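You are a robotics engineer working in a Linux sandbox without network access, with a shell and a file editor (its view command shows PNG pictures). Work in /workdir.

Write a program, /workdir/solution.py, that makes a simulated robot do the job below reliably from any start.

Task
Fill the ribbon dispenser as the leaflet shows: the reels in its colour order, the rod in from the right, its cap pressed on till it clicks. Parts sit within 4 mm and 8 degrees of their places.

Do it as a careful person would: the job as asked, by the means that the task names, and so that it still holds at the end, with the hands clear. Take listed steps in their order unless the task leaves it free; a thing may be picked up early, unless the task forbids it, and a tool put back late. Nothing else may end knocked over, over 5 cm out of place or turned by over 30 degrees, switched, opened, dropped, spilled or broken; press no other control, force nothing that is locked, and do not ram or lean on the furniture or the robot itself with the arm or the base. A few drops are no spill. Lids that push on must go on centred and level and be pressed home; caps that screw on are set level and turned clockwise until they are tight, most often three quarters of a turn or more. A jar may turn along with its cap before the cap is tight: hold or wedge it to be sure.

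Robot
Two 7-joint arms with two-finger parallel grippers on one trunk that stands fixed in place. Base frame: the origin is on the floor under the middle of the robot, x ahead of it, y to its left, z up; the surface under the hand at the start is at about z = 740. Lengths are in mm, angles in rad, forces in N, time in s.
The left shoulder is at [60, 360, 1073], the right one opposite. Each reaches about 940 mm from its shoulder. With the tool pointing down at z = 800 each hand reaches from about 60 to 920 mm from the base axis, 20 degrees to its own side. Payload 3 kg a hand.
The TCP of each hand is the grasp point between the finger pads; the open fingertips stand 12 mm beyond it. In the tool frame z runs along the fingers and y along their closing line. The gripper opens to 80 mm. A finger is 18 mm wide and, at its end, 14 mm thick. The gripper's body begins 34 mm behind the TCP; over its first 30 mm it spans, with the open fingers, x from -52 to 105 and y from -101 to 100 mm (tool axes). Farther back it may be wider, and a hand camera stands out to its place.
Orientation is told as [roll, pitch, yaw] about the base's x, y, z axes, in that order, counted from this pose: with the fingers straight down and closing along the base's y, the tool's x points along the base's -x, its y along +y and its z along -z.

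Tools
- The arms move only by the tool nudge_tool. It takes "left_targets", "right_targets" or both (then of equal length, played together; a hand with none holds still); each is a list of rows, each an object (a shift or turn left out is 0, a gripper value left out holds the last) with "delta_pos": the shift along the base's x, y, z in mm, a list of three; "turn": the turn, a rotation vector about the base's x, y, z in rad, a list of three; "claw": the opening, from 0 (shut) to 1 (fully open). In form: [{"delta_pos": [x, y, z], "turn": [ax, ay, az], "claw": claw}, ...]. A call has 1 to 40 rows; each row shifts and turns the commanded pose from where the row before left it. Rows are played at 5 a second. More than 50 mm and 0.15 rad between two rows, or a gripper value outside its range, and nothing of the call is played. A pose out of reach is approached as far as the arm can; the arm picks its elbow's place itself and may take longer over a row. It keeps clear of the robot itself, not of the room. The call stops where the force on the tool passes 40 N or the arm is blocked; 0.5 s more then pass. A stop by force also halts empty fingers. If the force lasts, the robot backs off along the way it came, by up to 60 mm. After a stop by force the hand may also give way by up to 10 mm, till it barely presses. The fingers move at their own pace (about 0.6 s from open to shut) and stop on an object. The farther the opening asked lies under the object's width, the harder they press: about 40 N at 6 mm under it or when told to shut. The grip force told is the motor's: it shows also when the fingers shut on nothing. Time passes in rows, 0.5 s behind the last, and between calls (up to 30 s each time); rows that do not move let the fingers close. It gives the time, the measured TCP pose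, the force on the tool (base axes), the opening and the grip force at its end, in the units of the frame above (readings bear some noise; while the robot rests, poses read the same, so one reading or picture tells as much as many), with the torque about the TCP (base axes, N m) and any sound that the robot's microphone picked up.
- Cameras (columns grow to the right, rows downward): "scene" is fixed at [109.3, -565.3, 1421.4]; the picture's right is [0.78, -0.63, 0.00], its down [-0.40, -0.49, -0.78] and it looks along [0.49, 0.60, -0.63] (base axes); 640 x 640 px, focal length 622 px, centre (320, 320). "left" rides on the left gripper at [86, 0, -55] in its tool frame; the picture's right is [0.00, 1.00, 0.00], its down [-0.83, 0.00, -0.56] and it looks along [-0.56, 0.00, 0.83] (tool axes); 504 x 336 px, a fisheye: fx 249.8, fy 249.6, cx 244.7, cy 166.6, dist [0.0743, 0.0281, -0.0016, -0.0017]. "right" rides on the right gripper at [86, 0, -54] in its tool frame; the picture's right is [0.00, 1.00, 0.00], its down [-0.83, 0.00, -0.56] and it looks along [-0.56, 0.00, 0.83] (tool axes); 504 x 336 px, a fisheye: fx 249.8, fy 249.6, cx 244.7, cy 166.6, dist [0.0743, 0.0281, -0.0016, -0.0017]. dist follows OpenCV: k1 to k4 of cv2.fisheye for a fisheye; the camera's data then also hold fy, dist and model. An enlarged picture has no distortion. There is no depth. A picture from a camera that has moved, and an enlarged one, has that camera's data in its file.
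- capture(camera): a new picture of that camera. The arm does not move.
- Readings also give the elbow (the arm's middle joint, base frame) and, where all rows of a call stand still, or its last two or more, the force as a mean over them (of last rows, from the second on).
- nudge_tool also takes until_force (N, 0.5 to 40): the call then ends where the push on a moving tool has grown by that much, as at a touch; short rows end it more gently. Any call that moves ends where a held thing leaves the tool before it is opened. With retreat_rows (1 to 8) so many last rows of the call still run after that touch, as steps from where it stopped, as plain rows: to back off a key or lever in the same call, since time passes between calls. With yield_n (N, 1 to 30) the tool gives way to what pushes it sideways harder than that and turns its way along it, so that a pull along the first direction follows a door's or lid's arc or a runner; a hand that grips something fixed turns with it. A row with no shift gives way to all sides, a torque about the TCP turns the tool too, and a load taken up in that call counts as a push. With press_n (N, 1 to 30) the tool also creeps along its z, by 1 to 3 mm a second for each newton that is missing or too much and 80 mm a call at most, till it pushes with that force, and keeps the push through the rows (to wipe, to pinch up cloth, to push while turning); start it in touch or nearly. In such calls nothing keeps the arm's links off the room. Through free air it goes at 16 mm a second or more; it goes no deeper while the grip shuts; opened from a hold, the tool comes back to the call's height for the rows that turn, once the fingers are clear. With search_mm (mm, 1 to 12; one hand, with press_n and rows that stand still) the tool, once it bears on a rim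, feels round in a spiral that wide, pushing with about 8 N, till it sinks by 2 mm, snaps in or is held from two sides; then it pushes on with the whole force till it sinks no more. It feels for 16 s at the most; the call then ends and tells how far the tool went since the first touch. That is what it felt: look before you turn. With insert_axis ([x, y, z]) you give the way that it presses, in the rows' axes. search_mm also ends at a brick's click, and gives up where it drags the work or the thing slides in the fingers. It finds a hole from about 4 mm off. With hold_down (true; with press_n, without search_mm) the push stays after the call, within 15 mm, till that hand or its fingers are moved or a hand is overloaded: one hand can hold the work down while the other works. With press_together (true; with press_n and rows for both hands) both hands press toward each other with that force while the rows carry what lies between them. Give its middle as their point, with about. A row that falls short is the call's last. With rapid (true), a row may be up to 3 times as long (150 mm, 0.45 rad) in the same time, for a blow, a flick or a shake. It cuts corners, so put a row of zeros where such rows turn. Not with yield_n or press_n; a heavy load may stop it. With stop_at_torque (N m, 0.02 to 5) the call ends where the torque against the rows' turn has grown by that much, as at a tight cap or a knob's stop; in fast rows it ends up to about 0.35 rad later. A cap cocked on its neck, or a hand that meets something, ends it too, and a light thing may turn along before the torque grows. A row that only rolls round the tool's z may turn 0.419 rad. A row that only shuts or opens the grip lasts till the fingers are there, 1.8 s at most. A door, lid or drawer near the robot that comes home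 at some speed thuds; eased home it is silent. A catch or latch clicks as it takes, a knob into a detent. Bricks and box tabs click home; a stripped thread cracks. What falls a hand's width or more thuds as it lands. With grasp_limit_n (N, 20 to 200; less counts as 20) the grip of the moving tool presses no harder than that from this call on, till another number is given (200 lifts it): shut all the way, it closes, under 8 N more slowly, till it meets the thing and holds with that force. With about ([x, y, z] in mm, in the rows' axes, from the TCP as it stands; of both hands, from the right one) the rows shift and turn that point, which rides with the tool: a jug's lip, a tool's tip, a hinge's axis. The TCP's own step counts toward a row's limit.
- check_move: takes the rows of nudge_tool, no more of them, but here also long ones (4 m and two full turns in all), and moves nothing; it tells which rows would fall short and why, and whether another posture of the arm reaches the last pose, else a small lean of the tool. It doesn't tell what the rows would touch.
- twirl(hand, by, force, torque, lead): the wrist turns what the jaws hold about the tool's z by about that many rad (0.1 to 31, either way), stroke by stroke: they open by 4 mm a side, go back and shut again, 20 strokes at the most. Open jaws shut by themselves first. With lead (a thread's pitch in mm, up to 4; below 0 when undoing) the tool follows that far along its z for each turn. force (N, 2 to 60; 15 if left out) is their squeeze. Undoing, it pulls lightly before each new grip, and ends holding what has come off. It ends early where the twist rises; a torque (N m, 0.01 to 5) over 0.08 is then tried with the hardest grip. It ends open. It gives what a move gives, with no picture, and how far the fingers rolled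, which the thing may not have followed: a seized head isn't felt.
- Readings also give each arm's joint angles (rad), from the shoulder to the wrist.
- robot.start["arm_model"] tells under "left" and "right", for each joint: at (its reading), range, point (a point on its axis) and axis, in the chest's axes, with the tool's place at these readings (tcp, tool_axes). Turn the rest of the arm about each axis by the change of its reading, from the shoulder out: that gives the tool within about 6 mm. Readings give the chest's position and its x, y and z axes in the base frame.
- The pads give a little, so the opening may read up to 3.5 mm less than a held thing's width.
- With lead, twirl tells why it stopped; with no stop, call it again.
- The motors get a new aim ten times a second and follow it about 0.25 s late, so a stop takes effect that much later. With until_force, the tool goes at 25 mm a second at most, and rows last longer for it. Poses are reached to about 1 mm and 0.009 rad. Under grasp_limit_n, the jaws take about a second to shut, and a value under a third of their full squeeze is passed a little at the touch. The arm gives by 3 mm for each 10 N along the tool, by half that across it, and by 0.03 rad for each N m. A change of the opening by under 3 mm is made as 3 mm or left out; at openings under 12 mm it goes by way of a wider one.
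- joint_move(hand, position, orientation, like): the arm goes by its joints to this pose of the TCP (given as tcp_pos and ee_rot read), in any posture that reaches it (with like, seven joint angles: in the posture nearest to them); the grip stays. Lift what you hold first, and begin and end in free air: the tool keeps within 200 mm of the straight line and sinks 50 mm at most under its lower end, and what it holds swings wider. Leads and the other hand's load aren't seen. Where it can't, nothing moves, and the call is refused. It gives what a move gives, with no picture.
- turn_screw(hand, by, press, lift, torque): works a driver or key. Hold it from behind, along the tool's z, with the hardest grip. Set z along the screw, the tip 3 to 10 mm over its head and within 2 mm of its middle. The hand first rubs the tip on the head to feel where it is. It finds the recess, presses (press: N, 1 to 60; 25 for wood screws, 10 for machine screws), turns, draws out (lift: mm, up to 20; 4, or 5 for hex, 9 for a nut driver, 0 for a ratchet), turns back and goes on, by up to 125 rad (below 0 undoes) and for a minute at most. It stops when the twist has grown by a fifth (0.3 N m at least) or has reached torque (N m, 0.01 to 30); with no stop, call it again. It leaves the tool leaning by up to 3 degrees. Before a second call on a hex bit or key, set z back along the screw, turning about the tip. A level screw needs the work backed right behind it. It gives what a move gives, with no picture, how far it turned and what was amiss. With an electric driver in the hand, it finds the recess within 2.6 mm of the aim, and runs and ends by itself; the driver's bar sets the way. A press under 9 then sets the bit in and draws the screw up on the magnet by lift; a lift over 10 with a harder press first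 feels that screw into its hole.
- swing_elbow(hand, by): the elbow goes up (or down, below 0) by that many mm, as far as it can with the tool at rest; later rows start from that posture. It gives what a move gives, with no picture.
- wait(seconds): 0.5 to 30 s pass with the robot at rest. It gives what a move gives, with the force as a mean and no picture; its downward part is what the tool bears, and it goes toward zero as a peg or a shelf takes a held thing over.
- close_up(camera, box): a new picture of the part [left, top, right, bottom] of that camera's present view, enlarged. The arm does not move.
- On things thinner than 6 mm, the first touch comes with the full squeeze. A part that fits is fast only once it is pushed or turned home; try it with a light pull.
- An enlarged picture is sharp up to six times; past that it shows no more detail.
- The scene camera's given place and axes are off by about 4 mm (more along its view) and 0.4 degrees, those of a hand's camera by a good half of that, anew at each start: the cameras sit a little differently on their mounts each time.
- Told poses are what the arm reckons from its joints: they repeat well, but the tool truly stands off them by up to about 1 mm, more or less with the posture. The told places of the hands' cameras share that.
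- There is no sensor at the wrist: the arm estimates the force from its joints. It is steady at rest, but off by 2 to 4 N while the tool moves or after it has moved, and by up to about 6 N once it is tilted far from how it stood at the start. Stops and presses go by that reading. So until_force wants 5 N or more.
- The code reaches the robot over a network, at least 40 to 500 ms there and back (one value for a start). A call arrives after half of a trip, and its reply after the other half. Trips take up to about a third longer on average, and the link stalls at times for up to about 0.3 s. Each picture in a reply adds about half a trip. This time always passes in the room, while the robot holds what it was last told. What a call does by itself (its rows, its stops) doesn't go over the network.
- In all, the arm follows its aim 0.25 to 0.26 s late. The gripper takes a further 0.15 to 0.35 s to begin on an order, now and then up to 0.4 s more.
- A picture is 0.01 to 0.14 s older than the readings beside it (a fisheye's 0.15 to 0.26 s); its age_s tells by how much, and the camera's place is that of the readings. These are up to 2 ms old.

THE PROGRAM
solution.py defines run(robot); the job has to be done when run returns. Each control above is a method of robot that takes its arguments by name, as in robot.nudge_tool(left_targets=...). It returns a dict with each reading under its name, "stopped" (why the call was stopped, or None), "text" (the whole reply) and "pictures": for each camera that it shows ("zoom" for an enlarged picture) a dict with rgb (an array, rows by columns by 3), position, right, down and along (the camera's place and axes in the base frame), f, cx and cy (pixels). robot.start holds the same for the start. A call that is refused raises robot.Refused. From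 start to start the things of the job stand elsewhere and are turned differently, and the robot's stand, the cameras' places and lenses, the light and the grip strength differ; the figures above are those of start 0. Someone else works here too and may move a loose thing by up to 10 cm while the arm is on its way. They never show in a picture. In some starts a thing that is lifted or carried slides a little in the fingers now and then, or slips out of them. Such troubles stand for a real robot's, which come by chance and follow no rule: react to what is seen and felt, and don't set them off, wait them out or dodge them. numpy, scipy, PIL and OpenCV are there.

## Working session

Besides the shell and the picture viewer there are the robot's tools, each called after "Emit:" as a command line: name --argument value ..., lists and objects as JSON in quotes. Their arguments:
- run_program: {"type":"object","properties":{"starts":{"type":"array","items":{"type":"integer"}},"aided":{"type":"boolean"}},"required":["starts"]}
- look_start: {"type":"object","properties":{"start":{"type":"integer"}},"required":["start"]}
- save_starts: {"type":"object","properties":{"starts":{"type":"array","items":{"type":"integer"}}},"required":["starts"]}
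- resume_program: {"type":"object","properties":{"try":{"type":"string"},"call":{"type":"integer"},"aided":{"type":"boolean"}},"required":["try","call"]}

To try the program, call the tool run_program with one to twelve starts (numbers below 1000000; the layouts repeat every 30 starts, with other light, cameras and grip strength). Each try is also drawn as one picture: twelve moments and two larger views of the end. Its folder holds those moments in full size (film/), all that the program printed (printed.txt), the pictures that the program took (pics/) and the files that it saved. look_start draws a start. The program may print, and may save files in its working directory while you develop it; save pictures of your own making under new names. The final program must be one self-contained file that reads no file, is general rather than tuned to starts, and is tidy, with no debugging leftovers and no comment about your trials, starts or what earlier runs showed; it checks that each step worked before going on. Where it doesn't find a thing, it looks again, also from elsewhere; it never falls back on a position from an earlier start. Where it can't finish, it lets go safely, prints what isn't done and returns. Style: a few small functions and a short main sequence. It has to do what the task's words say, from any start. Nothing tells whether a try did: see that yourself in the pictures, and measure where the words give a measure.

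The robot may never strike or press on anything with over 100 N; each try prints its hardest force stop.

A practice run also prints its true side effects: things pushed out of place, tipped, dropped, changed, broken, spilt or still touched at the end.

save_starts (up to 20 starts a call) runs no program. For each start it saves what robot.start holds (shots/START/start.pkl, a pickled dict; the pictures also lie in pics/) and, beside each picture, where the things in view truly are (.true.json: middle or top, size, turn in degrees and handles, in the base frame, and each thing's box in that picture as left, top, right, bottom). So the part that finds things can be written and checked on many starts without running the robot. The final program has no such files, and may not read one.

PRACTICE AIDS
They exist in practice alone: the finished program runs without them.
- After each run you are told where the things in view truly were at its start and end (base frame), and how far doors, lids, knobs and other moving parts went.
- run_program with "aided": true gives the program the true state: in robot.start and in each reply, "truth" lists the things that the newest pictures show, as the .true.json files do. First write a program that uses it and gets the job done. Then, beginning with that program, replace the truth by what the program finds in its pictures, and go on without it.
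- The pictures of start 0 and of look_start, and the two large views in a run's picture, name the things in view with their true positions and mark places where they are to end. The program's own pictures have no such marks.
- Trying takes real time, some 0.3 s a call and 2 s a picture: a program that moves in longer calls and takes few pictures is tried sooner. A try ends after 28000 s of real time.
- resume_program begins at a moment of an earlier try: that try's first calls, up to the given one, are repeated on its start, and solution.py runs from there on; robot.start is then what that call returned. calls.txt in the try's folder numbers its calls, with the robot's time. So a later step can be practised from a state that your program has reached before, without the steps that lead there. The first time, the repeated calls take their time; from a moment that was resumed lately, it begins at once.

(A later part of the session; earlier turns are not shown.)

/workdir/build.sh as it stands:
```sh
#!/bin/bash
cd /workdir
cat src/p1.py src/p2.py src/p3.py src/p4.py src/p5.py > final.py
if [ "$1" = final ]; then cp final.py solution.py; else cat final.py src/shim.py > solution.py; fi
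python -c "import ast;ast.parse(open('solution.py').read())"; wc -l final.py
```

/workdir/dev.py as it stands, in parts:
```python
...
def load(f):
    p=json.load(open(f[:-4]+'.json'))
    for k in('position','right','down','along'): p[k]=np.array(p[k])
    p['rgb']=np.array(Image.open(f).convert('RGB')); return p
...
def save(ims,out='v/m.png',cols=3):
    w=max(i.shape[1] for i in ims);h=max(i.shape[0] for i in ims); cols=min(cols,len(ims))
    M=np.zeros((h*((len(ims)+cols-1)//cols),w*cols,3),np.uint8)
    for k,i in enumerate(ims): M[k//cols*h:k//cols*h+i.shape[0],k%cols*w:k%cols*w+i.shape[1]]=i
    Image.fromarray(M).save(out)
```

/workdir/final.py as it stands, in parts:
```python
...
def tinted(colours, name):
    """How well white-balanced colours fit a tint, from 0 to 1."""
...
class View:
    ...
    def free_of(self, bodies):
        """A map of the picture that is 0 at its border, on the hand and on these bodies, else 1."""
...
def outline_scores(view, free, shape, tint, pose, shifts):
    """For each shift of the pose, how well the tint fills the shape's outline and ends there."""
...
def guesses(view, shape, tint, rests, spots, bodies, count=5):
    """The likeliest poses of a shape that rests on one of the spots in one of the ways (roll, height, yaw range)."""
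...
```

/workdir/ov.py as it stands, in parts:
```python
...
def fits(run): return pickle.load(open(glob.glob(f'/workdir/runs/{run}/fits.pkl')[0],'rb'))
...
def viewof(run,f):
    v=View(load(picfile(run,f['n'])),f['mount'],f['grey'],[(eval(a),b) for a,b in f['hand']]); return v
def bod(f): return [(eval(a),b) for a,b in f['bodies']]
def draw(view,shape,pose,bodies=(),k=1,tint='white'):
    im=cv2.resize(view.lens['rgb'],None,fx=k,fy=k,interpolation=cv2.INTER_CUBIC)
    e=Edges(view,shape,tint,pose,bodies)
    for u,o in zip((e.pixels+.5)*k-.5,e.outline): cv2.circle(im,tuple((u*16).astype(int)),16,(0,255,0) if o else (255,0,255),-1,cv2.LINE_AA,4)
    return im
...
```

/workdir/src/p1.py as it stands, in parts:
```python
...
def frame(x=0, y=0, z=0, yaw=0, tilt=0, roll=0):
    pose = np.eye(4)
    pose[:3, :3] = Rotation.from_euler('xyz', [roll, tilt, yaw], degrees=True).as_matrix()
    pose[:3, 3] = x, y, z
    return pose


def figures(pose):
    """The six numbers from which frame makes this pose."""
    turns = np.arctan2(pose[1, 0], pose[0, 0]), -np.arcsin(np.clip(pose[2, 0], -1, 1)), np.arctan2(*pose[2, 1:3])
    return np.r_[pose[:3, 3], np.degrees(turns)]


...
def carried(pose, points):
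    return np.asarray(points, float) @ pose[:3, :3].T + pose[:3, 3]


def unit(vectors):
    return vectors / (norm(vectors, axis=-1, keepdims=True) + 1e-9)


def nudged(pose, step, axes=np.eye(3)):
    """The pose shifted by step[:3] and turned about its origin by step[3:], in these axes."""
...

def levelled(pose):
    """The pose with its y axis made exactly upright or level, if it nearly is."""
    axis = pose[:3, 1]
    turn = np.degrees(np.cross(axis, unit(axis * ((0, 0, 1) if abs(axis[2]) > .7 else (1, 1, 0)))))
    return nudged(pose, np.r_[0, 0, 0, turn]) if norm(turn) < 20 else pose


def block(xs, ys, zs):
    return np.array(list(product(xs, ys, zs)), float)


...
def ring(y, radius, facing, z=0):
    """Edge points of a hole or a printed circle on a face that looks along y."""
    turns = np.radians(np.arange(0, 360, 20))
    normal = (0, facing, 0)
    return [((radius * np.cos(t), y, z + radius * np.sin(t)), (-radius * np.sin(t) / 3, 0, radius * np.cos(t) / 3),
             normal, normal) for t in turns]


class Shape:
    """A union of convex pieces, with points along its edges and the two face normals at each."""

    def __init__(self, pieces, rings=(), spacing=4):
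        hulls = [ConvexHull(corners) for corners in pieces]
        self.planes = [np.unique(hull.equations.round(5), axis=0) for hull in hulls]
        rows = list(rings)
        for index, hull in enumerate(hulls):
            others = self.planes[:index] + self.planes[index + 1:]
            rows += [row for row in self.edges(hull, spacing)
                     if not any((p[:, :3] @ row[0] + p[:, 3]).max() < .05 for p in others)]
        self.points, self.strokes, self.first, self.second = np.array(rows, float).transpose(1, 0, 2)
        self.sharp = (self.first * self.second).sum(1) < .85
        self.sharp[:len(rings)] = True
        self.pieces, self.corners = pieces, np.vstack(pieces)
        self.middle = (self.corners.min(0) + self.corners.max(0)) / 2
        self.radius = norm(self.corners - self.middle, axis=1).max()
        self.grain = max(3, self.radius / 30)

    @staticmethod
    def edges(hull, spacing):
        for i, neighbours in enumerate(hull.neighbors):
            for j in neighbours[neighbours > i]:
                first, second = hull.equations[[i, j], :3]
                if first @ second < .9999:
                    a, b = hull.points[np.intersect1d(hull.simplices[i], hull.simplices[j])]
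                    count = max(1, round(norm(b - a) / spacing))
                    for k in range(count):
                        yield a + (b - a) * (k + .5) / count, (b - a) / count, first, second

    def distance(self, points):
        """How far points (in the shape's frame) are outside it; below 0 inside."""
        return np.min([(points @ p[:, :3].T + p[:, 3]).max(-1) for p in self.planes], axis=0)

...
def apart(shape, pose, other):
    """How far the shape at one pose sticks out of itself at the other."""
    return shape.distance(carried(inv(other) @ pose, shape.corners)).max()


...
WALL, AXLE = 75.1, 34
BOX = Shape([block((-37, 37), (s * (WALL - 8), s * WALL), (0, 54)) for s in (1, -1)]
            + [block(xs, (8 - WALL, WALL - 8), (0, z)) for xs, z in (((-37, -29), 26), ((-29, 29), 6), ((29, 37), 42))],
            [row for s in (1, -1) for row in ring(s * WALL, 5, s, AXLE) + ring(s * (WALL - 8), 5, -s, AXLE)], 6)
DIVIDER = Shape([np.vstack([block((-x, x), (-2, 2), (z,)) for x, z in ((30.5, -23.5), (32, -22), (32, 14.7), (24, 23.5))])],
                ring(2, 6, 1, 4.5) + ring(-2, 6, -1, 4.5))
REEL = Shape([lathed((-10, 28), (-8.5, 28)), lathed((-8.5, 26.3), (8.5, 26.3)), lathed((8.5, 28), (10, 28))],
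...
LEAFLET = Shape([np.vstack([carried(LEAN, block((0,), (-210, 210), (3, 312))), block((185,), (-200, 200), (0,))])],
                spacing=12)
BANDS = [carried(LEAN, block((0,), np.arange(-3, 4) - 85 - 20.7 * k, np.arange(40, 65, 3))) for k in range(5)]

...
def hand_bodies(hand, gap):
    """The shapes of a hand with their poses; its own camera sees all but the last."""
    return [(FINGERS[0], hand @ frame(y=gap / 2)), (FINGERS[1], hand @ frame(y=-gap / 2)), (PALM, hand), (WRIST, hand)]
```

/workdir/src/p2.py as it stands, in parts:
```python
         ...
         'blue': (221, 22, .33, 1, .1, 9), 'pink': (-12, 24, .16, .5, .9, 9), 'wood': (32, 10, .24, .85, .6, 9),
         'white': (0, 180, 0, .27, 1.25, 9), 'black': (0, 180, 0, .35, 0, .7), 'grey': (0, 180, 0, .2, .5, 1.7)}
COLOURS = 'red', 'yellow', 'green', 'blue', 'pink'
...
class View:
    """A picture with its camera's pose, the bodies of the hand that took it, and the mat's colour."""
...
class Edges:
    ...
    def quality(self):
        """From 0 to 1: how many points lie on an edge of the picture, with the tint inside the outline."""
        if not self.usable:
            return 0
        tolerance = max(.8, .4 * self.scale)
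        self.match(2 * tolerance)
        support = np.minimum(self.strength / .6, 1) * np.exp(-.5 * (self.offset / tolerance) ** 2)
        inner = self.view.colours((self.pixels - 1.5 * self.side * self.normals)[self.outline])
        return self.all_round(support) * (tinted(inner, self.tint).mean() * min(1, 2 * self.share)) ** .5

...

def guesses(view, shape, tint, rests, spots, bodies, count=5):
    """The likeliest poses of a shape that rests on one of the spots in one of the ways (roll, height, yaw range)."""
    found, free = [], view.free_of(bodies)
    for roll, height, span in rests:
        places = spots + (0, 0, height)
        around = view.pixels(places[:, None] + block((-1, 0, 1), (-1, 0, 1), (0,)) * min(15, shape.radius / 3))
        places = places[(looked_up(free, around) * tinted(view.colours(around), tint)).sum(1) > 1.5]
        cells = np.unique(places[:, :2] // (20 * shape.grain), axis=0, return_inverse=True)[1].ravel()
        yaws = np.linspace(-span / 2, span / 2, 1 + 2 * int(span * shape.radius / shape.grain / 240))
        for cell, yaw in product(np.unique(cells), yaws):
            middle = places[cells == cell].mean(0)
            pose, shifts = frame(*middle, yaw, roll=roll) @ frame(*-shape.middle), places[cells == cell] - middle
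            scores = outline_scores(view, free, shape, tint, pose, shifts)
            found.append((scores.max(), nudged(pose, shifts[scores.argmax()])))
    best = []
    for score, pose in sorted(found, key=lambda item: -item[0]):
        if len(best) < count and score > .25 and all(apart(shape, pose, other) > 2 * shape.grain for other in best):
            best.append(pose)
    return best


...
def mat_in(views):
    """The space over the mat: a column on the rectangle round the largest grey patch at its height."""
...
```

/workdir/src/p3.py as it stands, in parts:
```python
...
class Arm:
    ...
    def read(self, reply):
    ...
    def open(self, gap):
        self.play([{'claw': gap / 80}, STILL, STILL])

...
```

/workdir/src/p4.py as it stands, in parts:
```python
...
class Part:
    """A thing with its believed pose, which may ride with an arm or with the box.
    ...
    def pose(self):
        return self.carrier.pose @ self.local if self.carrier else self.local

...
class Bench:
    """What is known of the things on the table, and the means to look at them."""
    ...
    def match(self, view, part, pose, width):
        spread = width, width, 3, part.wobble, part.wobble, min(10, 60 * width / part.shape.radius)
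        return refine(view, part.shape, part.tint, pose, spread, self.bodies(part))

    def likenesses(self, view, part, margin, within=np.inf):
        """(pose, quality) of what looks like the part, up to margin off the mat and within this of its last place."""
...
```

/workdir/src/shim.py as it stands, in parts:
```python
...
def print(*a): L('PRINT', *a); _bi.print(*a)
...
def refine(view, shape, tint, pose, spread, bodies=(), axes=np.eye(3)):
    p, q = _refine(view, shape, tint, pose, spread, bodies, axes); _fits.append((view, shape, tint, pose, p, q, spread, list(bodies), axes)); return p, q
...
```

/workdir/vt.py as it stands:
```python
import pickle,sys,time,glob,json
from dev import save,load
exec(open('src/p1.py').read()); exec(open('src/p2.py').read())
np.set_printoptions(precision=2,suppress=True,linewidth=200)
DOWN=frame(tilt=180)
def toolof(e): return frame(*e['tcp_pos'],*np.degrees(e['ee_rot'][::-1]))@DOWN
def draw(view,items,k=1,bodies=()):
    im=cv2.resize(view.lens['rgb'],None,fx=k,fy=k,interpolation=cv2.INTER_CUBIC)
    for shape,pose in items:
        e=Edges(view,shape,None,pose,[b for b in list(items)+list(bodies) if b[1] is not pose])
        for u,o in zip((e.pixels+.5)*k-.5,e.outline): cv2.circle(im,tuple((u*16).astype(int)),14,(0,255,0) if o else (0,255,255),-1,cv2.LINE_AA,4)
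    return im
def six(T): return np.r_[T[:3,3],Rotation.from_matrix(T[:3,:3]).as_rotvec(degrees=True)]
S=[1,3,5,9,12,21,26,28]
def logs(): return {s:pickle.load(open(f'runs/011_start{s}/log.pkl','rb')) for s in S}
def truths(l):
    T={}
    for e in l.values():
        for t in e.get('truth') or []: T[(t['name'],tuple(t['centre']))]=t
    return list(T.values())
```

View /workdir/v/m.png

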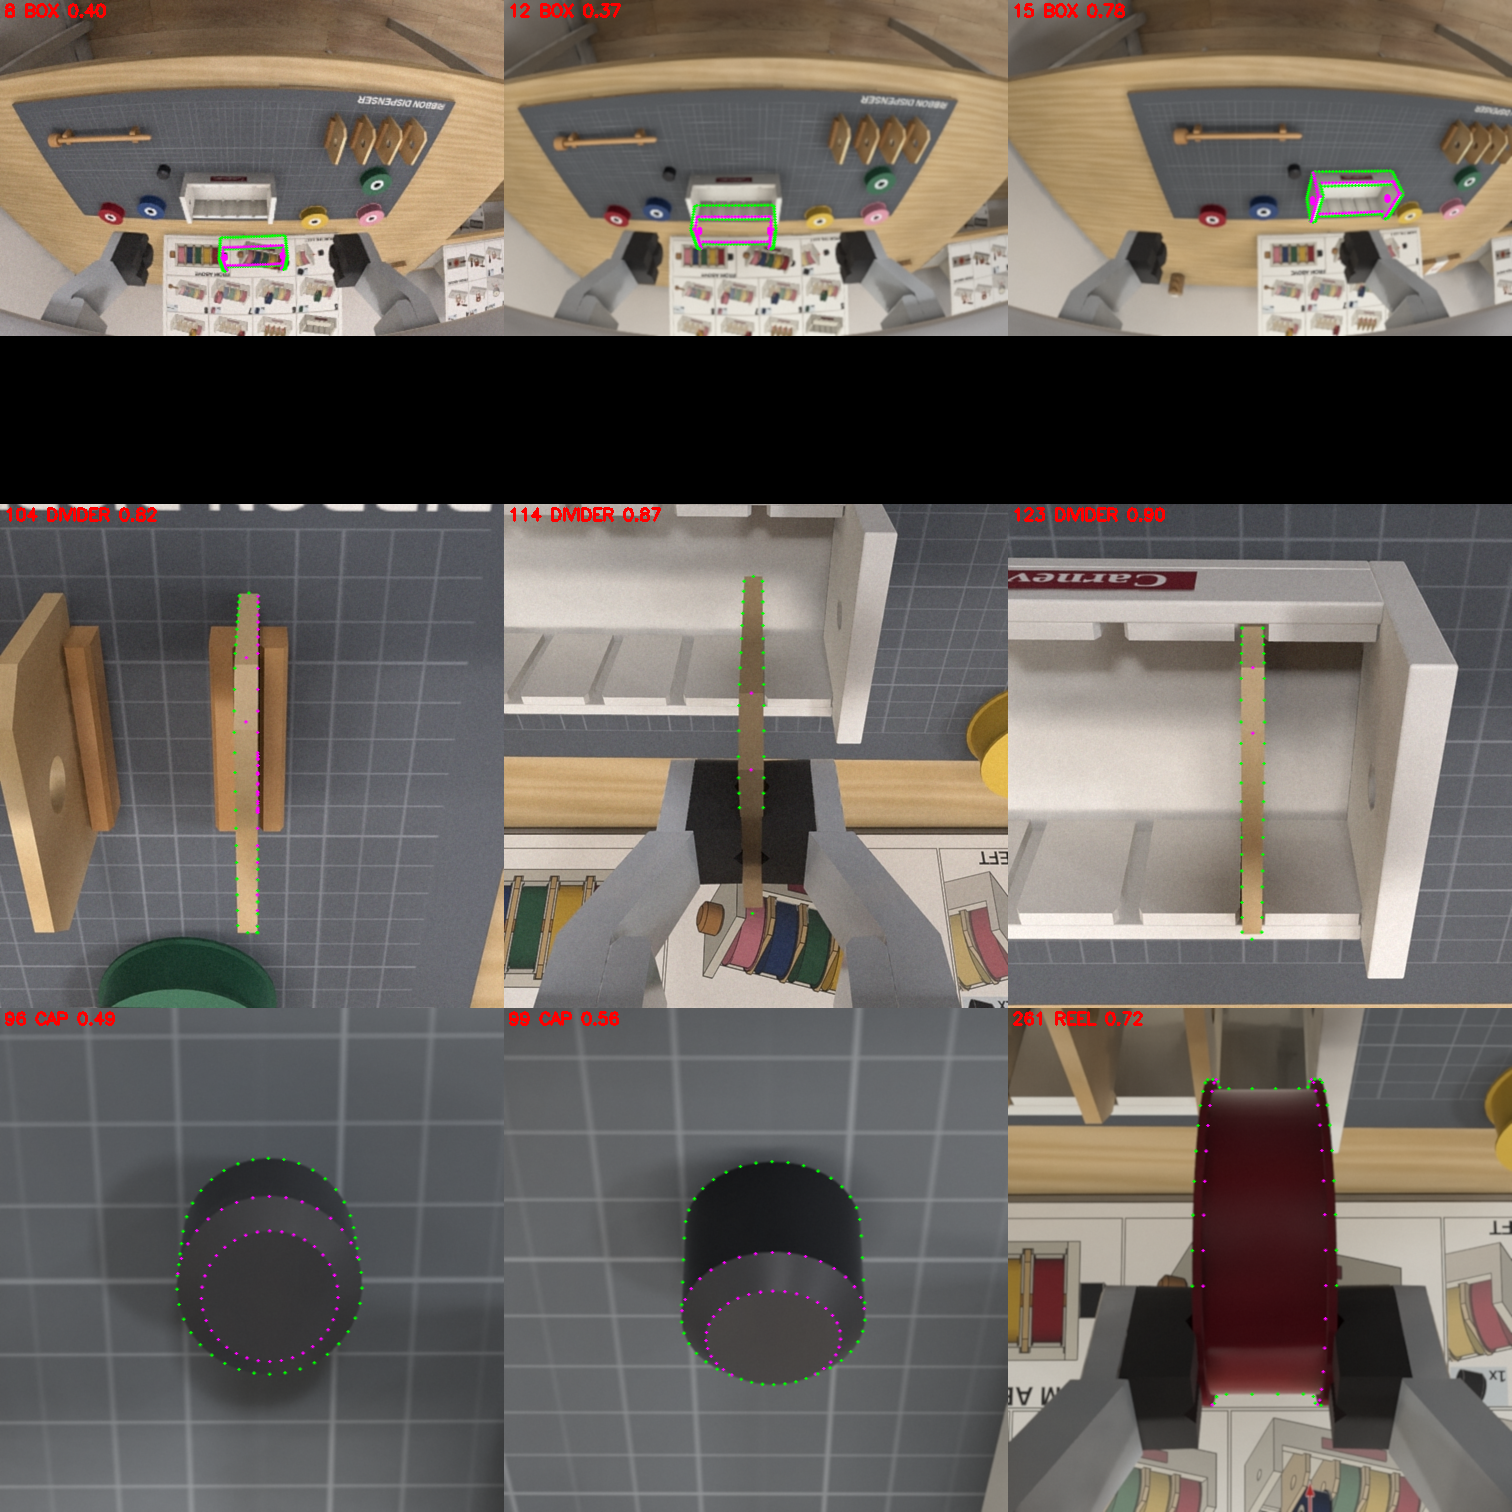

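```bash
cd /workdir; cat > t7.py <<'E'
from ov import *
from vt import logs,S
L=logs(); M=pickle.load(open('mounts.pkl','rb'))
def grey_in(rgb):
    pixels=rgb[:200].reshape(-1,3)
    pixels=pixels[np.ptp(pixels,axis=1)<.3*pixels.max(1)]
    level=np.log(pixels.sum(1)+30.)
    levels=np.arange(4,6.6,.05)
    best=max(levels,key=lambda l:(abs(level-l)<.2).sum())
    return np.median(pixels[abs(level-best)<.2],axis=0)
for s in S:
    o=[]
    for h in('left','right'):
        rgb=L[s]['first_'+h]['pic']['rgb']; px=rgb[:200].reshape(-1,3)
        o+=[grey_in(rgb)/M[s,h][1],np.percentile(px[np.ptp(px,axis=1)<.3*px.max(1)],40,axis=0)[1]/M[s,h][1][1]]
    print(s,*o)
F=fits('012_start0')
for f in F[:3]: print(f['n'],f['grey'])
save([L[s]['first_'+h]['pic']['rgb'] for s in S[:6] for h in('left','right')],'v/m.png',3)
E
python t7.py
```

```text
1 [1.1  1.08 1.07] 1.070349976668222 [1.25 1.21 1.19] 1.202177045708126
3 [1.18 1.16 1.12] 1.1287983917371969 [1.13 1.08 1.02] 1.0523486833506817
5 [1.12 1.12 1.09] 1.0961868668873285 [1.46 1.45 1.43] 1.43253711483182
9 [1.09 1.08 1.07] 1.0677460374918113 [1.15 1.14 1.13] 1.1329332144852813
12 [0.94 0.93 0.91] 1.047541294401459 [1.13 1.11 1.08] 1.095823854398788
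21 [1.08 1.07 1.05] 1.0544466249104762 [1.22 1.2  1.19] 1.1903706891145887
26 [1.19 1.17 1.14] 1.1191660294371573 [1.07 1.05 1.  ] 1.0056996707055852
28 [1.04 1.04 1.01] 1.0252000714377898 [1.01 1.   0.98] 0.9876336513730739
8 [ 98.  97. 101.]
12 [87. 88. 89.]
15 [87. 88. 89.]
```

View /workdir/v/m.png

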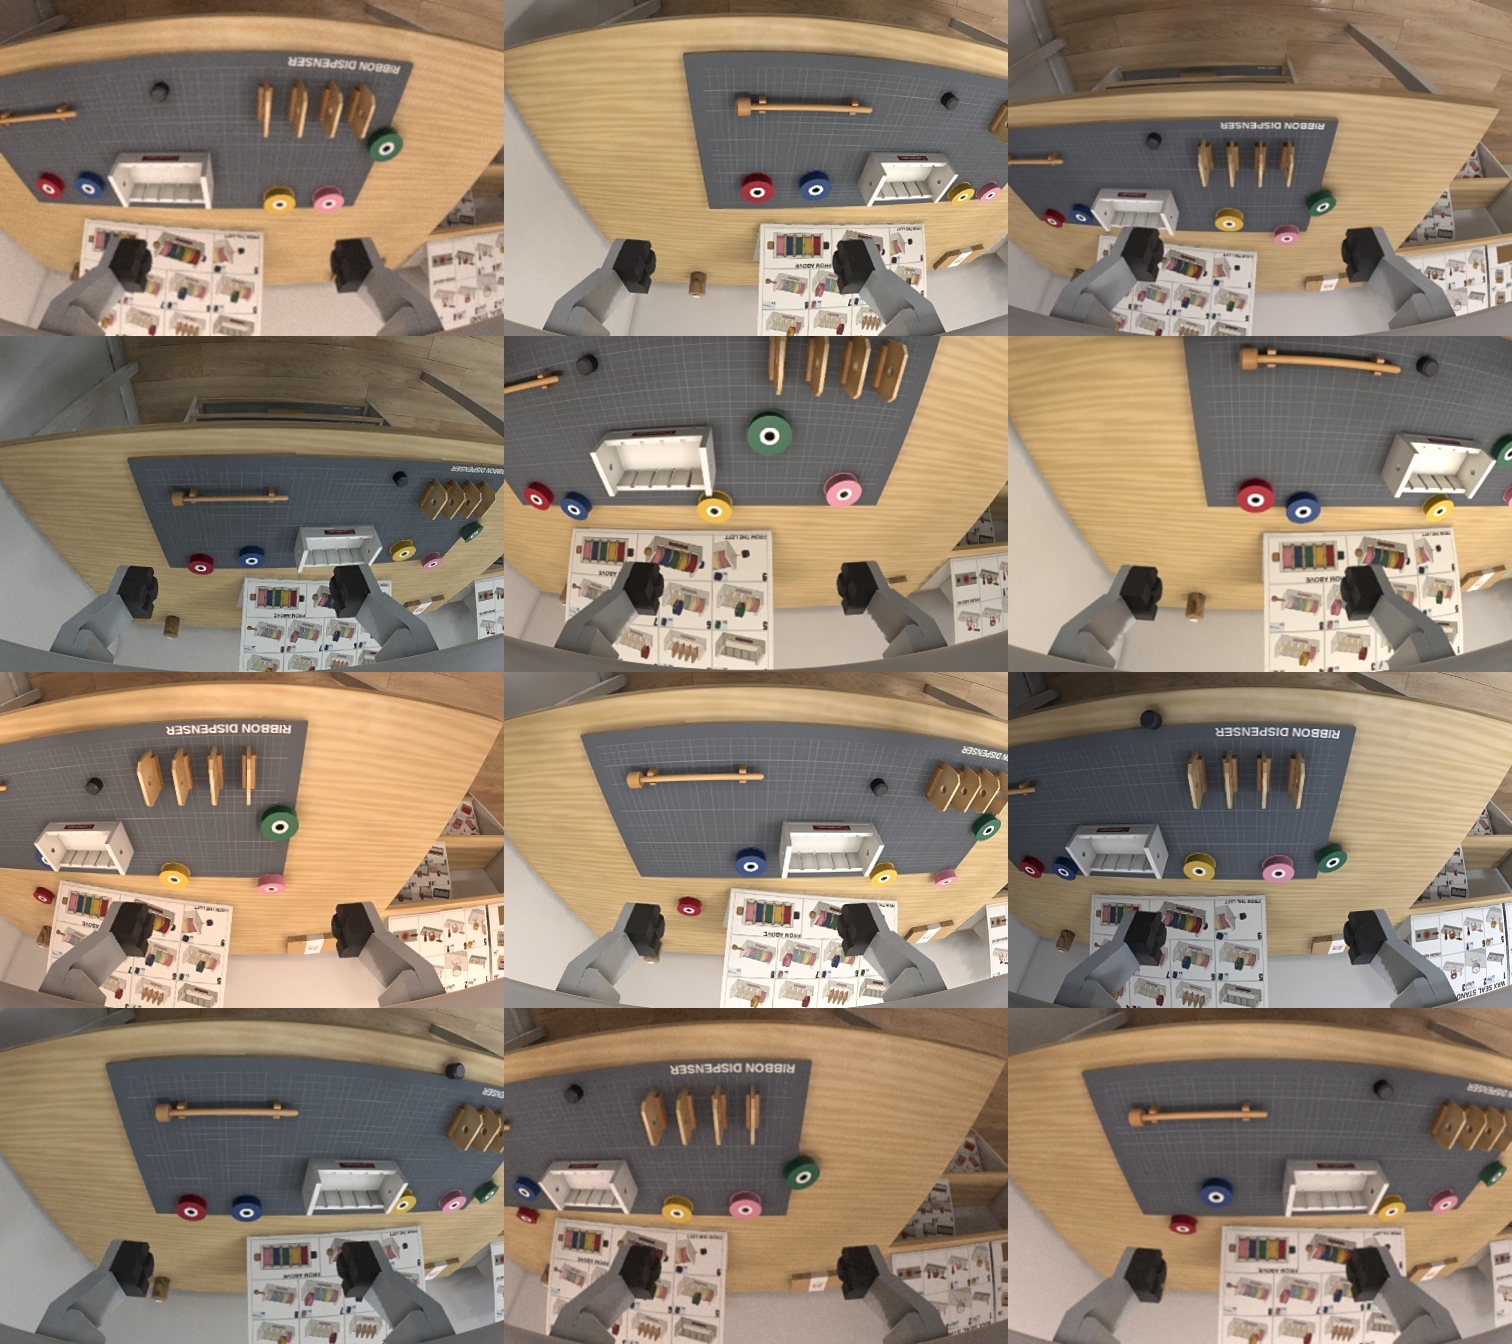

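```bash
cd /workdir; python - <<'E'
s=open('src/p1.py').read()
s=s.replace('''def levelled(pose):
    """The pose with its y axis made exactly upright or level, if it nearly is."""
    axis = pose[:3, 1]
    turn = np.degrees(np.cross(axis, unit(axis * ((0, 0, 1) if abs(axis[2]) > .7 else (1, 1, 0)))))
    return nudged(pose, np.r_[0, 0, 0, turn]) if norm(turn) < 20 else pose
''','''def aligned(pose, axis):
    """The pose turned the shortest way so that its y axis lies along this one."""
    normal = np.cross(pose[:3, 1], axis)
    return nudged(pose, np.r_[0, 0, 0, unit(normal) * np.degrees(np.arctan2(norm(normal), pose[:3, 1] @ axis))])


def levelled(pose):
    """The pose with its y axis made exactly upright or level, if it nearly is."""
    axis = unit(pose[:3, 1] * ((0, 0, 1) if abs(pose[2, 1]) > .7 else (1, 1, 0)))
    return aligned(pose, axis) if axis @ pose[:3, 1] > .94 else pose
''')
s=s.replace("def __init__(self, pieces, rings=(), spacing=4):","def __init__(self, pieces, rings=(), spacing=4, least=1, grain=3):")
s=s.replace("self.edges(hull, spacing)\n","self.edges(hull, spacing, least)\n").replace("def edges(hull, spacing):","def edges(hull, spacing, least):").replace("count = max(1, round(norm(b - a) / spacing))","count = max(least, round(norm(b - a) / spacing))")
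s=s.replace("        self.grain = max(3, self.radius / 30)\n","").replace("self.pieces, self.corners = pieces, np.vstack(pieces)","self.pieces, self.corners, self.grain = pieces, np.vstack(pieces), grain")
s=s.replace("ring(s * (WALL - 8), 5, -s, AXLE)], 6)","ring(s * (WALL - 8), 5, -s, AXLE)], 6, grain=5)")
s=s.replace("ring(2, 6, 1, 4.5) + ring(-2, 6, -1, 4.5))","ring(2, 6, 1, 4.5) + ring(-2, 6, -1, 4.5), least=5)")
s=s.replace("                spacing=12)\nBANDS","                spacing=12, grain=9)\nBANDS")
open('src/p1.py','w').write(s)
s=open('src/p2.py').read()
s=s.replace("'white': (0, 180, 0, .27, 1.25, 9), 'black': (0, 180, 0, .35, 0, .7), 'grey': (0, 180, 0, .2, .5, 1.7)","'white': (0, 180, 0, .27, 1.05, 9), 'black': (0, 180, 0, .35, 0, .75), 'grey': (0, 180, 0, .2, .5, 1.7)")
open('src/p2.py','w').write(s)
E
./build.sh; cat > t8.py <<'E'
from ov import *
import time
from vt import logs,S,truths
L=logs()
class R: start=None
def bench():
    b=Bench.__new__(Bench); b.holders=[]; b.parts=[]; b.mat=Shape([block((350, 900), (-350, 350), (0, 2000))], spacing=2000); return b
V=[]
for s in S:
    B=[t['centre'] for t in truths(L[s]) if t['name']=='ribbon dispenser'][0]
    for h in('left','right'):
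        e=L[s]['first_'+h]; px=e['pic']['rgb'][:200].reshape(-1,3); g=np.percentile(px[np.ptp(px,axis=1)<.3*px.max(1)],40,axis=0)
        V.append((s,h,B,View(e['pic'],grey=g,bodies=hand_bodies(frame(*e['tcp_pos'],*np.degrees(e['ee_rot'][::-1])),80)[:-1])))
for f in fits('012_start0')[:3]: V.append((0,f['n'],[660,-25,775],viewof('012_start0',f)))
for s,h,B,v in V:
    b=bench(); box=Part('dispenser', BOX, 'white', [(0, 27, 60)]); t=time.time(); b.mat=mat_in([v])
    F=b.likenesses(v,box,20)
    print(s,h,[('%.2f'%q,round(norm(carried(p,BOX.middle)-B))) for p,q in F],round(time.time()-t,1))
E
python t8.py
```

```text
1044 final.py
1 left [('0.79', 4), ('0.46', 26)] 0.8
1 right [('0.82', 3), ('0.82', 3), ('0.81', 3), ('0.36', 17)] 0.7
3 left [('0.84', 3), ('0.84', 3), ('0.84', 3), ('0.83', 3)] 0.8
3 right [('0.83', 5), ('0.82', 5), ('0.82', 4), ('0.55', 4), ('0.43', 10)] 0.8
5 left [('0.80', 3), ('0.80', 3), ('0.80', 3)] 0.8
5 right [('0.74', 3), ('0.74', 3), ('0.74', 3)] 0.7
9 left [('0.84', 3), ('0.83', 4), ('0.50', 6), ('0.38', 303), ('0.37', 20)] 0.8
9 right [('0.82', 5), ('0.82', 5), ('0.81', 4), ('0.38', 9)] 0.9
12 left [('0.87', 5), ('0.87', 5), ('0.86', 6)] 0.6
12 right [('0.82', 2), ('0.82', 1), ('0.40', 30)] 0.8
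21 left [('0.82', 3), ('0.81', 3), ('0.81', 4), ('0.81', 3)] 0.7
21 right [('0.81', 4), ('0.81', 4), ('0.81', 4), ('0.39', 14)] 0.7
26 left [('0.73', 3), ('0.70', 3), ('0.41', 31), ('0.40', 28), ('0.35', 20)] 0.7
26 right [('0.48', 38), ('0.48', 37), ('0.48', 36), ('0.37', 55), ('0.37', 24)] 0.7
28 left [('0.87', 3), ('0.87', 3), ('0.39', 69)] 0.6
28 right [('0.88', 5), ('0.88', 5), ('0.88', 5), ('0.88', 5)] 0.7
0 8 [('0.44', 15), ('0.40', 87), ('0.38', 30), ('0.38', 29)] 0.8
0 12 [('0.40', 17)] 0.8
0 15 [('0.78', 3), ('0.78', 3), ('0.47', 6), ('0.35', 4)] 0.7
```

```bash
cd /workdir; cat >> t8.py <<'E'
E
cat > t9.py <<'E'
exec(open('t8.py').read().split('for s,h,B,v in V')[0])
ims=[]
for s,h,B,v in [V[13],V[16],V[17]]:
    b=bench(); box=Part('dispenser', BOX, 'white', [(0, 27, 60)]); b.mat=mat_in([v]); print(b.mat.corners[::2,:2].tolist())
    P,q=refine(v,BOX,'white',frame(B[0],B[1],748),(4,4,3,.1,.1,2)); print('true',q,figures(P))
    free=v.free_of([]); sh=block(np.arange(-14,15,3.5),np.arange(-7,8,3.5),(0,))
    print(outline_scores(v,free,BOX,'white',frame(*P[:2,3],748),sh).reshape(9,5).T)
    spots=block(np.arange(250,1100,7),np.arange(-650,650,7),(748,)); spots=spots[b.mat.distance(spots)<20]
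    for g in guesses(v,BOX,'white',box.rests,spots,[]): print(figures(g),outline_scores(v,free,BOX,'white',g,np.zeros((1,3))),b.match(v,box,g,5)[1])
    u=v.pixels(P[:3,3]).astype(int); ims.append(draw(v,BOX,P,k=4)[u[1]*4-150:u[1]*4+250,max(0,u[0]*4-250):u[0]*4+250])
    ims.append(cv2.resize(np.uint8(tinted(v.image,'white')*255)[...,None].repeat(3,2),None,fx=4,fy=4)[u[1]*4-150:u[1]*4+250,max(0,u[0]*4-250):u[0]*4+250])
save(ims,'v/m.png',2)
E
python t9.py
```

```text
[[525.0, -275.0], [820.0, -275.0], [820.0, 420.0], [525.0, 420.0]]
true 0.6741173013343912 [713.31  72.82 747.69   0.25  -0.01   0.  ]
[[0.34 0.33 0.33 0.31 0.28 0.29 0.23 0.13 0.13]
 [0.34 0.36 0.39 0.38 0.43 0.42 0.35 0.24 0.21]
 [0.36 0.35 0.4  0.43 0.5  0.54 0.44 0.32 0.28]
 [0.35 0.32 0.37 0.41 0.47 0.51 0.46 0.34 0.29]
 [0.28 0.25 0.28 0.32 0.32 0.33 0.34 0.3  0.27]]
[740.   78.  748.    7.5  -0.    0. ] [0.53] 0.4798288222891512
[747.  78. 748.   0.  -0.   0.] [0.49] 0.48297664109395255
[740.   78.  748.   -7.5  -0.    0. ] [0.48] 0.4765067276571848
[733.  78. 748.  15.  -0.   0.] [0.48] 0.36627287808613956
[747. 113. 748.   0.  -0.   0.] [0.44] 0.373130419432137
[[475.0, -370.0], [765.0, -370.0], [765.0, 320.0], [475.0, 320.0]]
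true 0.7674540015813489 [661.89 -25.58 748.22   0.13  -0.01   0.  ]
[[0.29 0.28 0.25 0.37 0.36 0.36 0.36 0.37 0.43]
 [0.37 0.35 0.31 0.48 0.55 0.55 0.49 0.45 0.45]
 [0.39 0.41 0.38 0.57 0.59 0.58 0.51 0.46 0.45]
 [0.39 0.39 0.36 0.5  0.54 0.51 0.44 0.42 0.43]
 [0.31 0.31 0.25 0.33 0.31 0.33 0.28 0.3  0.33]]
[691. -27. 748.   0.  -0.   0.] [0.69] 0.3804605944728179
[740. -20. 748.   0.  -0.   0.] [0.62] 0.3985749449009378
[684.  -27.  748.   -7.5  -0.    0. ] [0.6] 0.380355619459493
[677. -34. 748. -15.  -0.   0.] [0.54] 0.3311909992214745
[684. -27. 748.  15.  -0.   0.] [0.51] 0.43651388633726296
[[475.0, -365.0], [765.0, -365.0], [765.0, 320.0], [475.0, 320.0]]
true 0.594287587209853 [662.21 -23.92 745.94   0.31  -0.01   0.  ]
[[0.32 0.3  0.29 0.32 0.31 0.3  0.28 0.37 0.43]
 [0.43 0.39 0.39 0.47 0.47 0.45 0.42 0.45 0.48]
 [0.43 0.42 0.46 0.54 0.51 0.49 0.45 0.47 0.5 ]
 [0.41 0.38 0.4  0.49 0.48 0.45 0.42 0.45 0.47]
 [0.34 0.3  0.28 0.3  0.27 0.27 0.23 0.29 0.3 ]]
[691. -20. 748.   0.  -0.   0.] [0.65] 0.31764080046889
[684.  -27.  748.   -7.5  -0.    0. ] [0.57] 0.3098081210465492
[733. -34. 748.   0.  -0.   0.] [0.59] 0.3428887231114316
[691.  -27.  748.    7.5  -0.    0. ] [0.56] 0.3194074363329306
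[684. -20. 748.  15.  -0.   0.] [0.52] 0.40473850382088306
```

View /workdir/v/m.png

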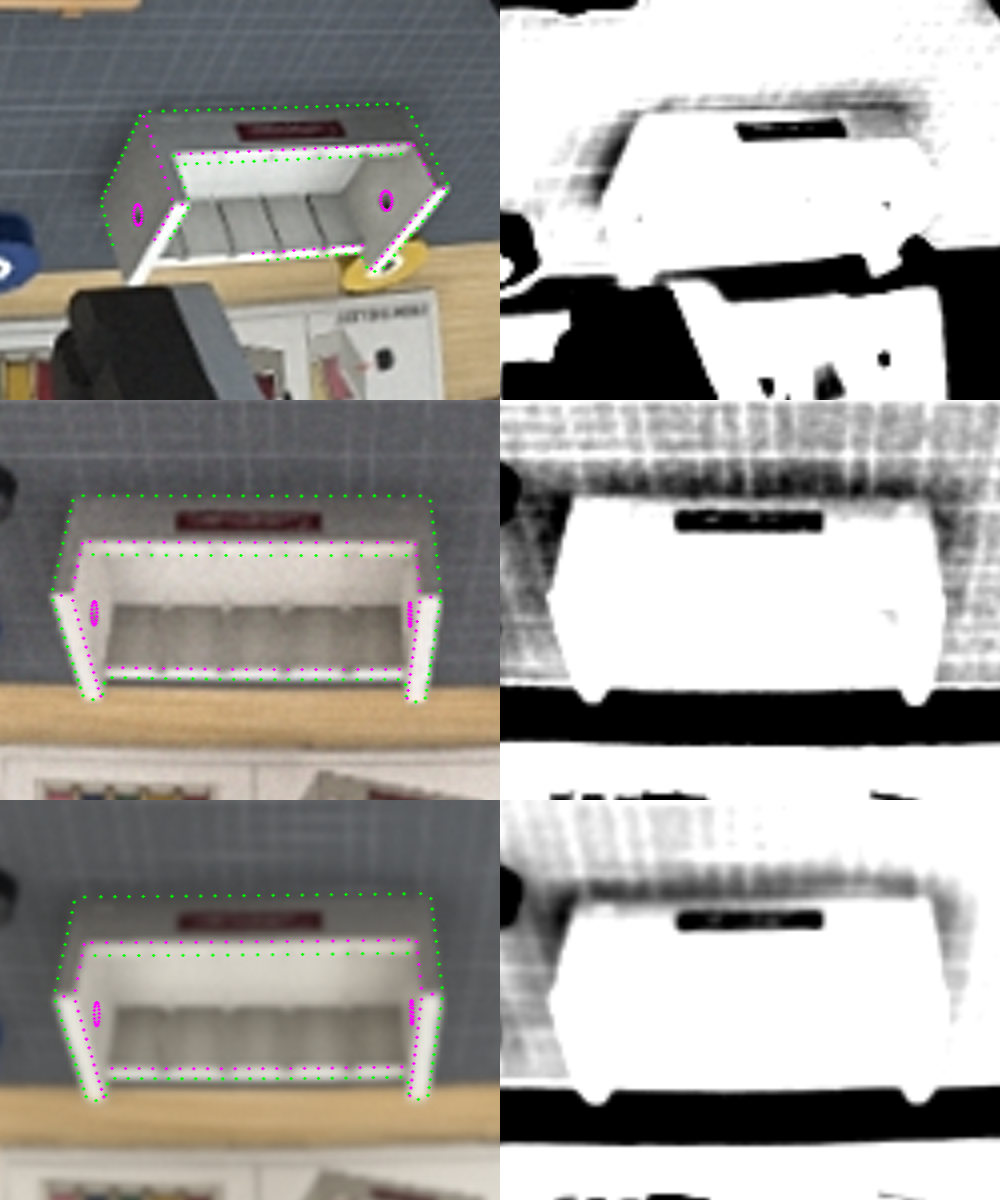

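```bash
cd /workdir; python - <<'E'
s=open('src/p2.py').read()
s=s.replace("spots, bodies, count=5):","spots, bodies):")
s=s.replace('''            found.append((scores.max(), nudged(pose, shifts[scores.argmax()])))
    best = []
    for score, pose in sorted(found, key=lambda item: -item[0]):
        if len(best) < count and score > .25 and all(apart(shape, pose, other) > 2 * shape.grain for other in best):
            best.append(pose)
    return best
''','''            found += [(scores[k], pose, shifts[k]) for k in np.flatnonzero(scores > max(.25, .7 * scores.max()))]
    best = []
    for _, pose, shift in sorted(found, key=lambda item: -item[0])[:400]:
        if len(best) < 10 and all(apart(shape, nudged(pose, shift), other) > 2.5 * shape.grain for other in best):
            best.append(nudged(pose, shift))
    return best
''')
s=s.replace("        support = np.minimum(self.strength / .6, 1) * np.exp(-.5 * (self.offset / tolerance) ** 2)\n","        support = np.minimum(self.strength / np.where(self.outline, .6, .35), 1) * np.exp(-.5 * (self.offset / tolerance) ** 2)\n")
open('src/p2.py','w').write(s)
E
./build.sh; python t8.py; cat > t10.py <<'E'
from ov import *
run=sys.argv[1]; NM={'BOX':'ribbon dispenser','LEAFLET':'ribbon dispenser leaflet','ROD':'wooden rod','CAP':'end cap','DIVIDER':'divider','REEL':'ribbon reel'}
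for f in fits(run):
    if f['shape'] in sys.argv[2:] and f['tag'][:4] in('watc','hold'):
        v=viewof(run,f); sh=eval(f['shape']); p,q=refine(v,sh,f['tint'],f['p0'],f['spread'],bod(f),f['axes'])
        c=lambda p:carried(p,sh.middle); T=np.array([t['centre'] for t in f['truth'] if t['name']==NM[f['shape']]]); t=T[norm(T-c(p),axis=1).argmin()]
        print(f['n'],f['tag'],f['shape'],'old %.2f'%f['q'],c(f['p'])-t,'new %.2f'%q,c(p)-t,figures(p)[3:])
E
python t10.py 012_start0 DIVIDER CAP
```

```text
1044 final.py
1 left [('0.80', 4), ('0.80', 4), ('0.80', 4), ('0.79', 4), ('0.79', 4), ('0.78', 5), ('0.47', 26), ('0.39', 31)] 0.6
1 right [('0.83', 3), ('0.83', 3), ('0.83', 3), ('0.82', 3), ('0.82', 4), ('0.82', 2), ('0.45', 26), ('0.37', 17), ('0.36', 17)] 0.5
3 left [('0.87', 3), ('0.86', 3), ('0.86', 3), ('0.85', 3), ('0.85', 4), ('0.56', 8), ('0.47', 29), ('0.47', 31), ('0.38', 5), ('0.36', 18)] 0.5
3 right [('0.85', 5), ('0.85', 5), ('0.84', 5), ('0.57', 4), ('0.46', 33), ('0.45', 33), ('0.44', 29), ('0.44', 10), ('0.42', 36), ('0.42', 32)] 0.6
5 left [('0.81', 3), ('0.81', 3), ('0.81', 3), ('0.80', 3), ('0.80', 3), ('0.80', 3), ('0.45', 6)] 0.9
5 right [('0.75', 3), ('0.75', 3), ('0.75', 3), ('0.74', 3), ('0.74', 3), ('0.74', 3), ('0.37', 155), ('0.36', 145), ('0.36', 154)] 0.8
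9 left [('0.85', 3), ('0.84', 4), ('0.84', 4), ('0.84', 5), ('0.52', 6), ('0.41', 303), ('0.38', 20), ('0.36', 17)] 0.8
9 right [('0.83', 5), ('0.83', 5), ('0.83', 5), ('0.83', 5), ('0.83', 5), ('0.83', 4), ('0.83', 4), ('0.49', 26), ('0.39', 9)] 0.9
12 left [('0.88', 5), ('0.88', 5), ('0.88', 5), ('0.88', 5), ('0.87', 5), ('0.86', 6), ('0.45', 29), ('0.38', 12)] 0.8
12 right [('0.84', 2), ('0.84', 1), ('0.83', 1), ('0.83', 2), ('0.83', 0), ('0.48', 22), ('0.48', 22), ('0.42', 30)] 1.0
21 left [('0.82', 3), ('0.82', 3), ('0.82', 3), ('0.82', 4), ('0.82', 3), ('0.48', 4), ('0.43', 303), ('0.37', 17), ('0.36', 21)] 0.9
21 right [('0.82', 4), ('0.82', 4), ('0.82', 4), ('0.81', 4), ('0.81', 4), ('0.81', 4), ('0.47', 5), ('0.46', 25), ('0.40', 14)] 1.1
26 left [('0.73', 3), ('0.71', 3), ('0.45', 84), ('0.45', 74), ('0.44', 85), ('0.42', 31), ('0.41', 28), ('0.39', 18), ('0.38', 15), ('0.37', 20)] 0.9
26 right [('0.69', 4), ('0.51', 38), ('0.51', 37), ('0.50', 36), ('0.43', 98), ('0.41', 45), ('0.41', 53), ('0.40', 55), ('0.39', 102), ('0.38', 24)] 0.9
28 left [('0.87', 3), ('0.87', 2), ('0.87', 3), ('0.87', 3), ('0.57', 66), ('0.49', 6), ('0.40', 69), ('0.40', 66), ('0.37', 60)] 0.8
28 right [('0.88', 5), ('0.88', 5), ('0.88', 5), ('0.88', 5), ('0.88', 5), ('0.88', 5), ('0.36', 11)] 1.1
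0 8 [('0.78', 2), ('0.46', 14), ('0.43', 87), ('0.42', 30), ('0.42', 29), ('0.42', 30), ('0.42', 29), ('0.41', 87), ('0.39', 31), ('0.35', 18)] 1.1
0 12 [('0.63', 5), ('0.40', 15), ('0.40', 84), ('0.37', 82), ('0.35', 29), ('0.35', 29)] 1.0
0 15 [('0.80', 5), ('0.80', 4), ('0.79', 4), ('0.79', 3), ('0.79', 3), ('0.56', 4), ('0.50', 16), ('0.48', 6), ('0.48', 14), ('0.36', 4)] 1.0
65 watch left ok DIVIDER old 0.92 [-0.53  1.    1.88] new 0.95 [-0.41  1.    1.55] [0.1  0.01 0.  ]
66 watch left ok DIVIDER old 0.79 [0.4  0.09 0.93] new 0.91 [-0.27  0.91  1.65] [ 0.11 -0.01  0.02]
67 watch left ok DIVIDER old 0.91 [-0.21  0.98  1.6 ] new 0.95 [-0.21  0.99  1.64] [ 0.08 -0.    0.16]
70 watch left ok DIVIDER old 0.82 [-0.89  1.05  2.55] new 0.88 [-0.43  1.02  1.37] [-0.02 -0.06 -0.09]
96 watch right FAIL CAP old 0.49 [ 0.16 -0.13  0.57] new 0.66 [ 0.18 -0.14  0.49] [ 5.36 -0.05 89.99]
99 watch right ok CAP old 0.56 [0.03 0.16 0.41] new 0.62 [0.09 0.16 0.35] [ 3.78 -0.08 89.96]
104 watch left ok DIVIDER old 0.82 [-1.36  0.81  2.35] new 0.95 [-0.66  0.77  1.68] [ 0.   -0.1  -0.12]
114 hold DIVIDER old 0.87 [-1.22  0.68  2.85] new 0.94 [-0.5   0.67  1.58] [ 0.13  1.97 -0.55]
123 watch left ok DIVIDER old 0.90 [-0.61  0.5   3.66] new 0.92 [-0.59  0.51  2.2 ] [ 0.04  0.46 -0.04]
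127 watch left ok DIVIDER old 0.93 [-0.48  1.02  1.87] new 0.96 [-0.38  1.02  1.73] [ 0.06 -0.1  -0.09]
140 hold DIVIDER old 0.95 [-0.82  0.58  2.95] new 0.95 [-0.12  0.79  1.7 ] [ 0.17 -0.21 -0.15]
149 watch left ok DIVIDER old 0.88 [-1.35  0.78  2.87] new 0.91 [-1.32  0.78  2.84] [-0.36  1.14 -0.01]
154 watch right ok DIVIDER old 0.88 [-0.59  0.2   1.35] new 0.95 [-0.48  0.2   1.22] [ 0.17 -0.2  -0.01]
167 hold DIVIDER old 0.80 [-0.92  0.03  0.83] new 0.92 [-0.71  0.03  0.65] [-0.23  0.51  0.19]
173 watch right ok DIVIDER old 0.89 [-0.49  0.27  1.72] new 0.91 [-0.46  0.27  1.68] [-0.23  0.07 -0.04]
177 watch right ok DIVIDER old 0.89 [-0.56  0.08  1.57] new 0.95 [-0.43  0.08  1.4 ] [ 0.18 -0.22 -0.13]
190 hold DIVIDER old 0.88 [-0.24 -0.29  0.99] new 0.93 [-0.14 -0.29  0.93] [ 0.15 -0.18 -0.23]
198 hold DIVIDER old 0.89 [-0.13 -0.28  0.74] new 0.94 [-0.06 -0.28  0.7 ] [-0.34 -0.14  0.18]
207 watch right ok DIVIDER old 0.91 [-1.27  0.29  2.29] new 0.95 [-1.14  0.29  2.14] [ 0.71  0.29 -0.01]
```

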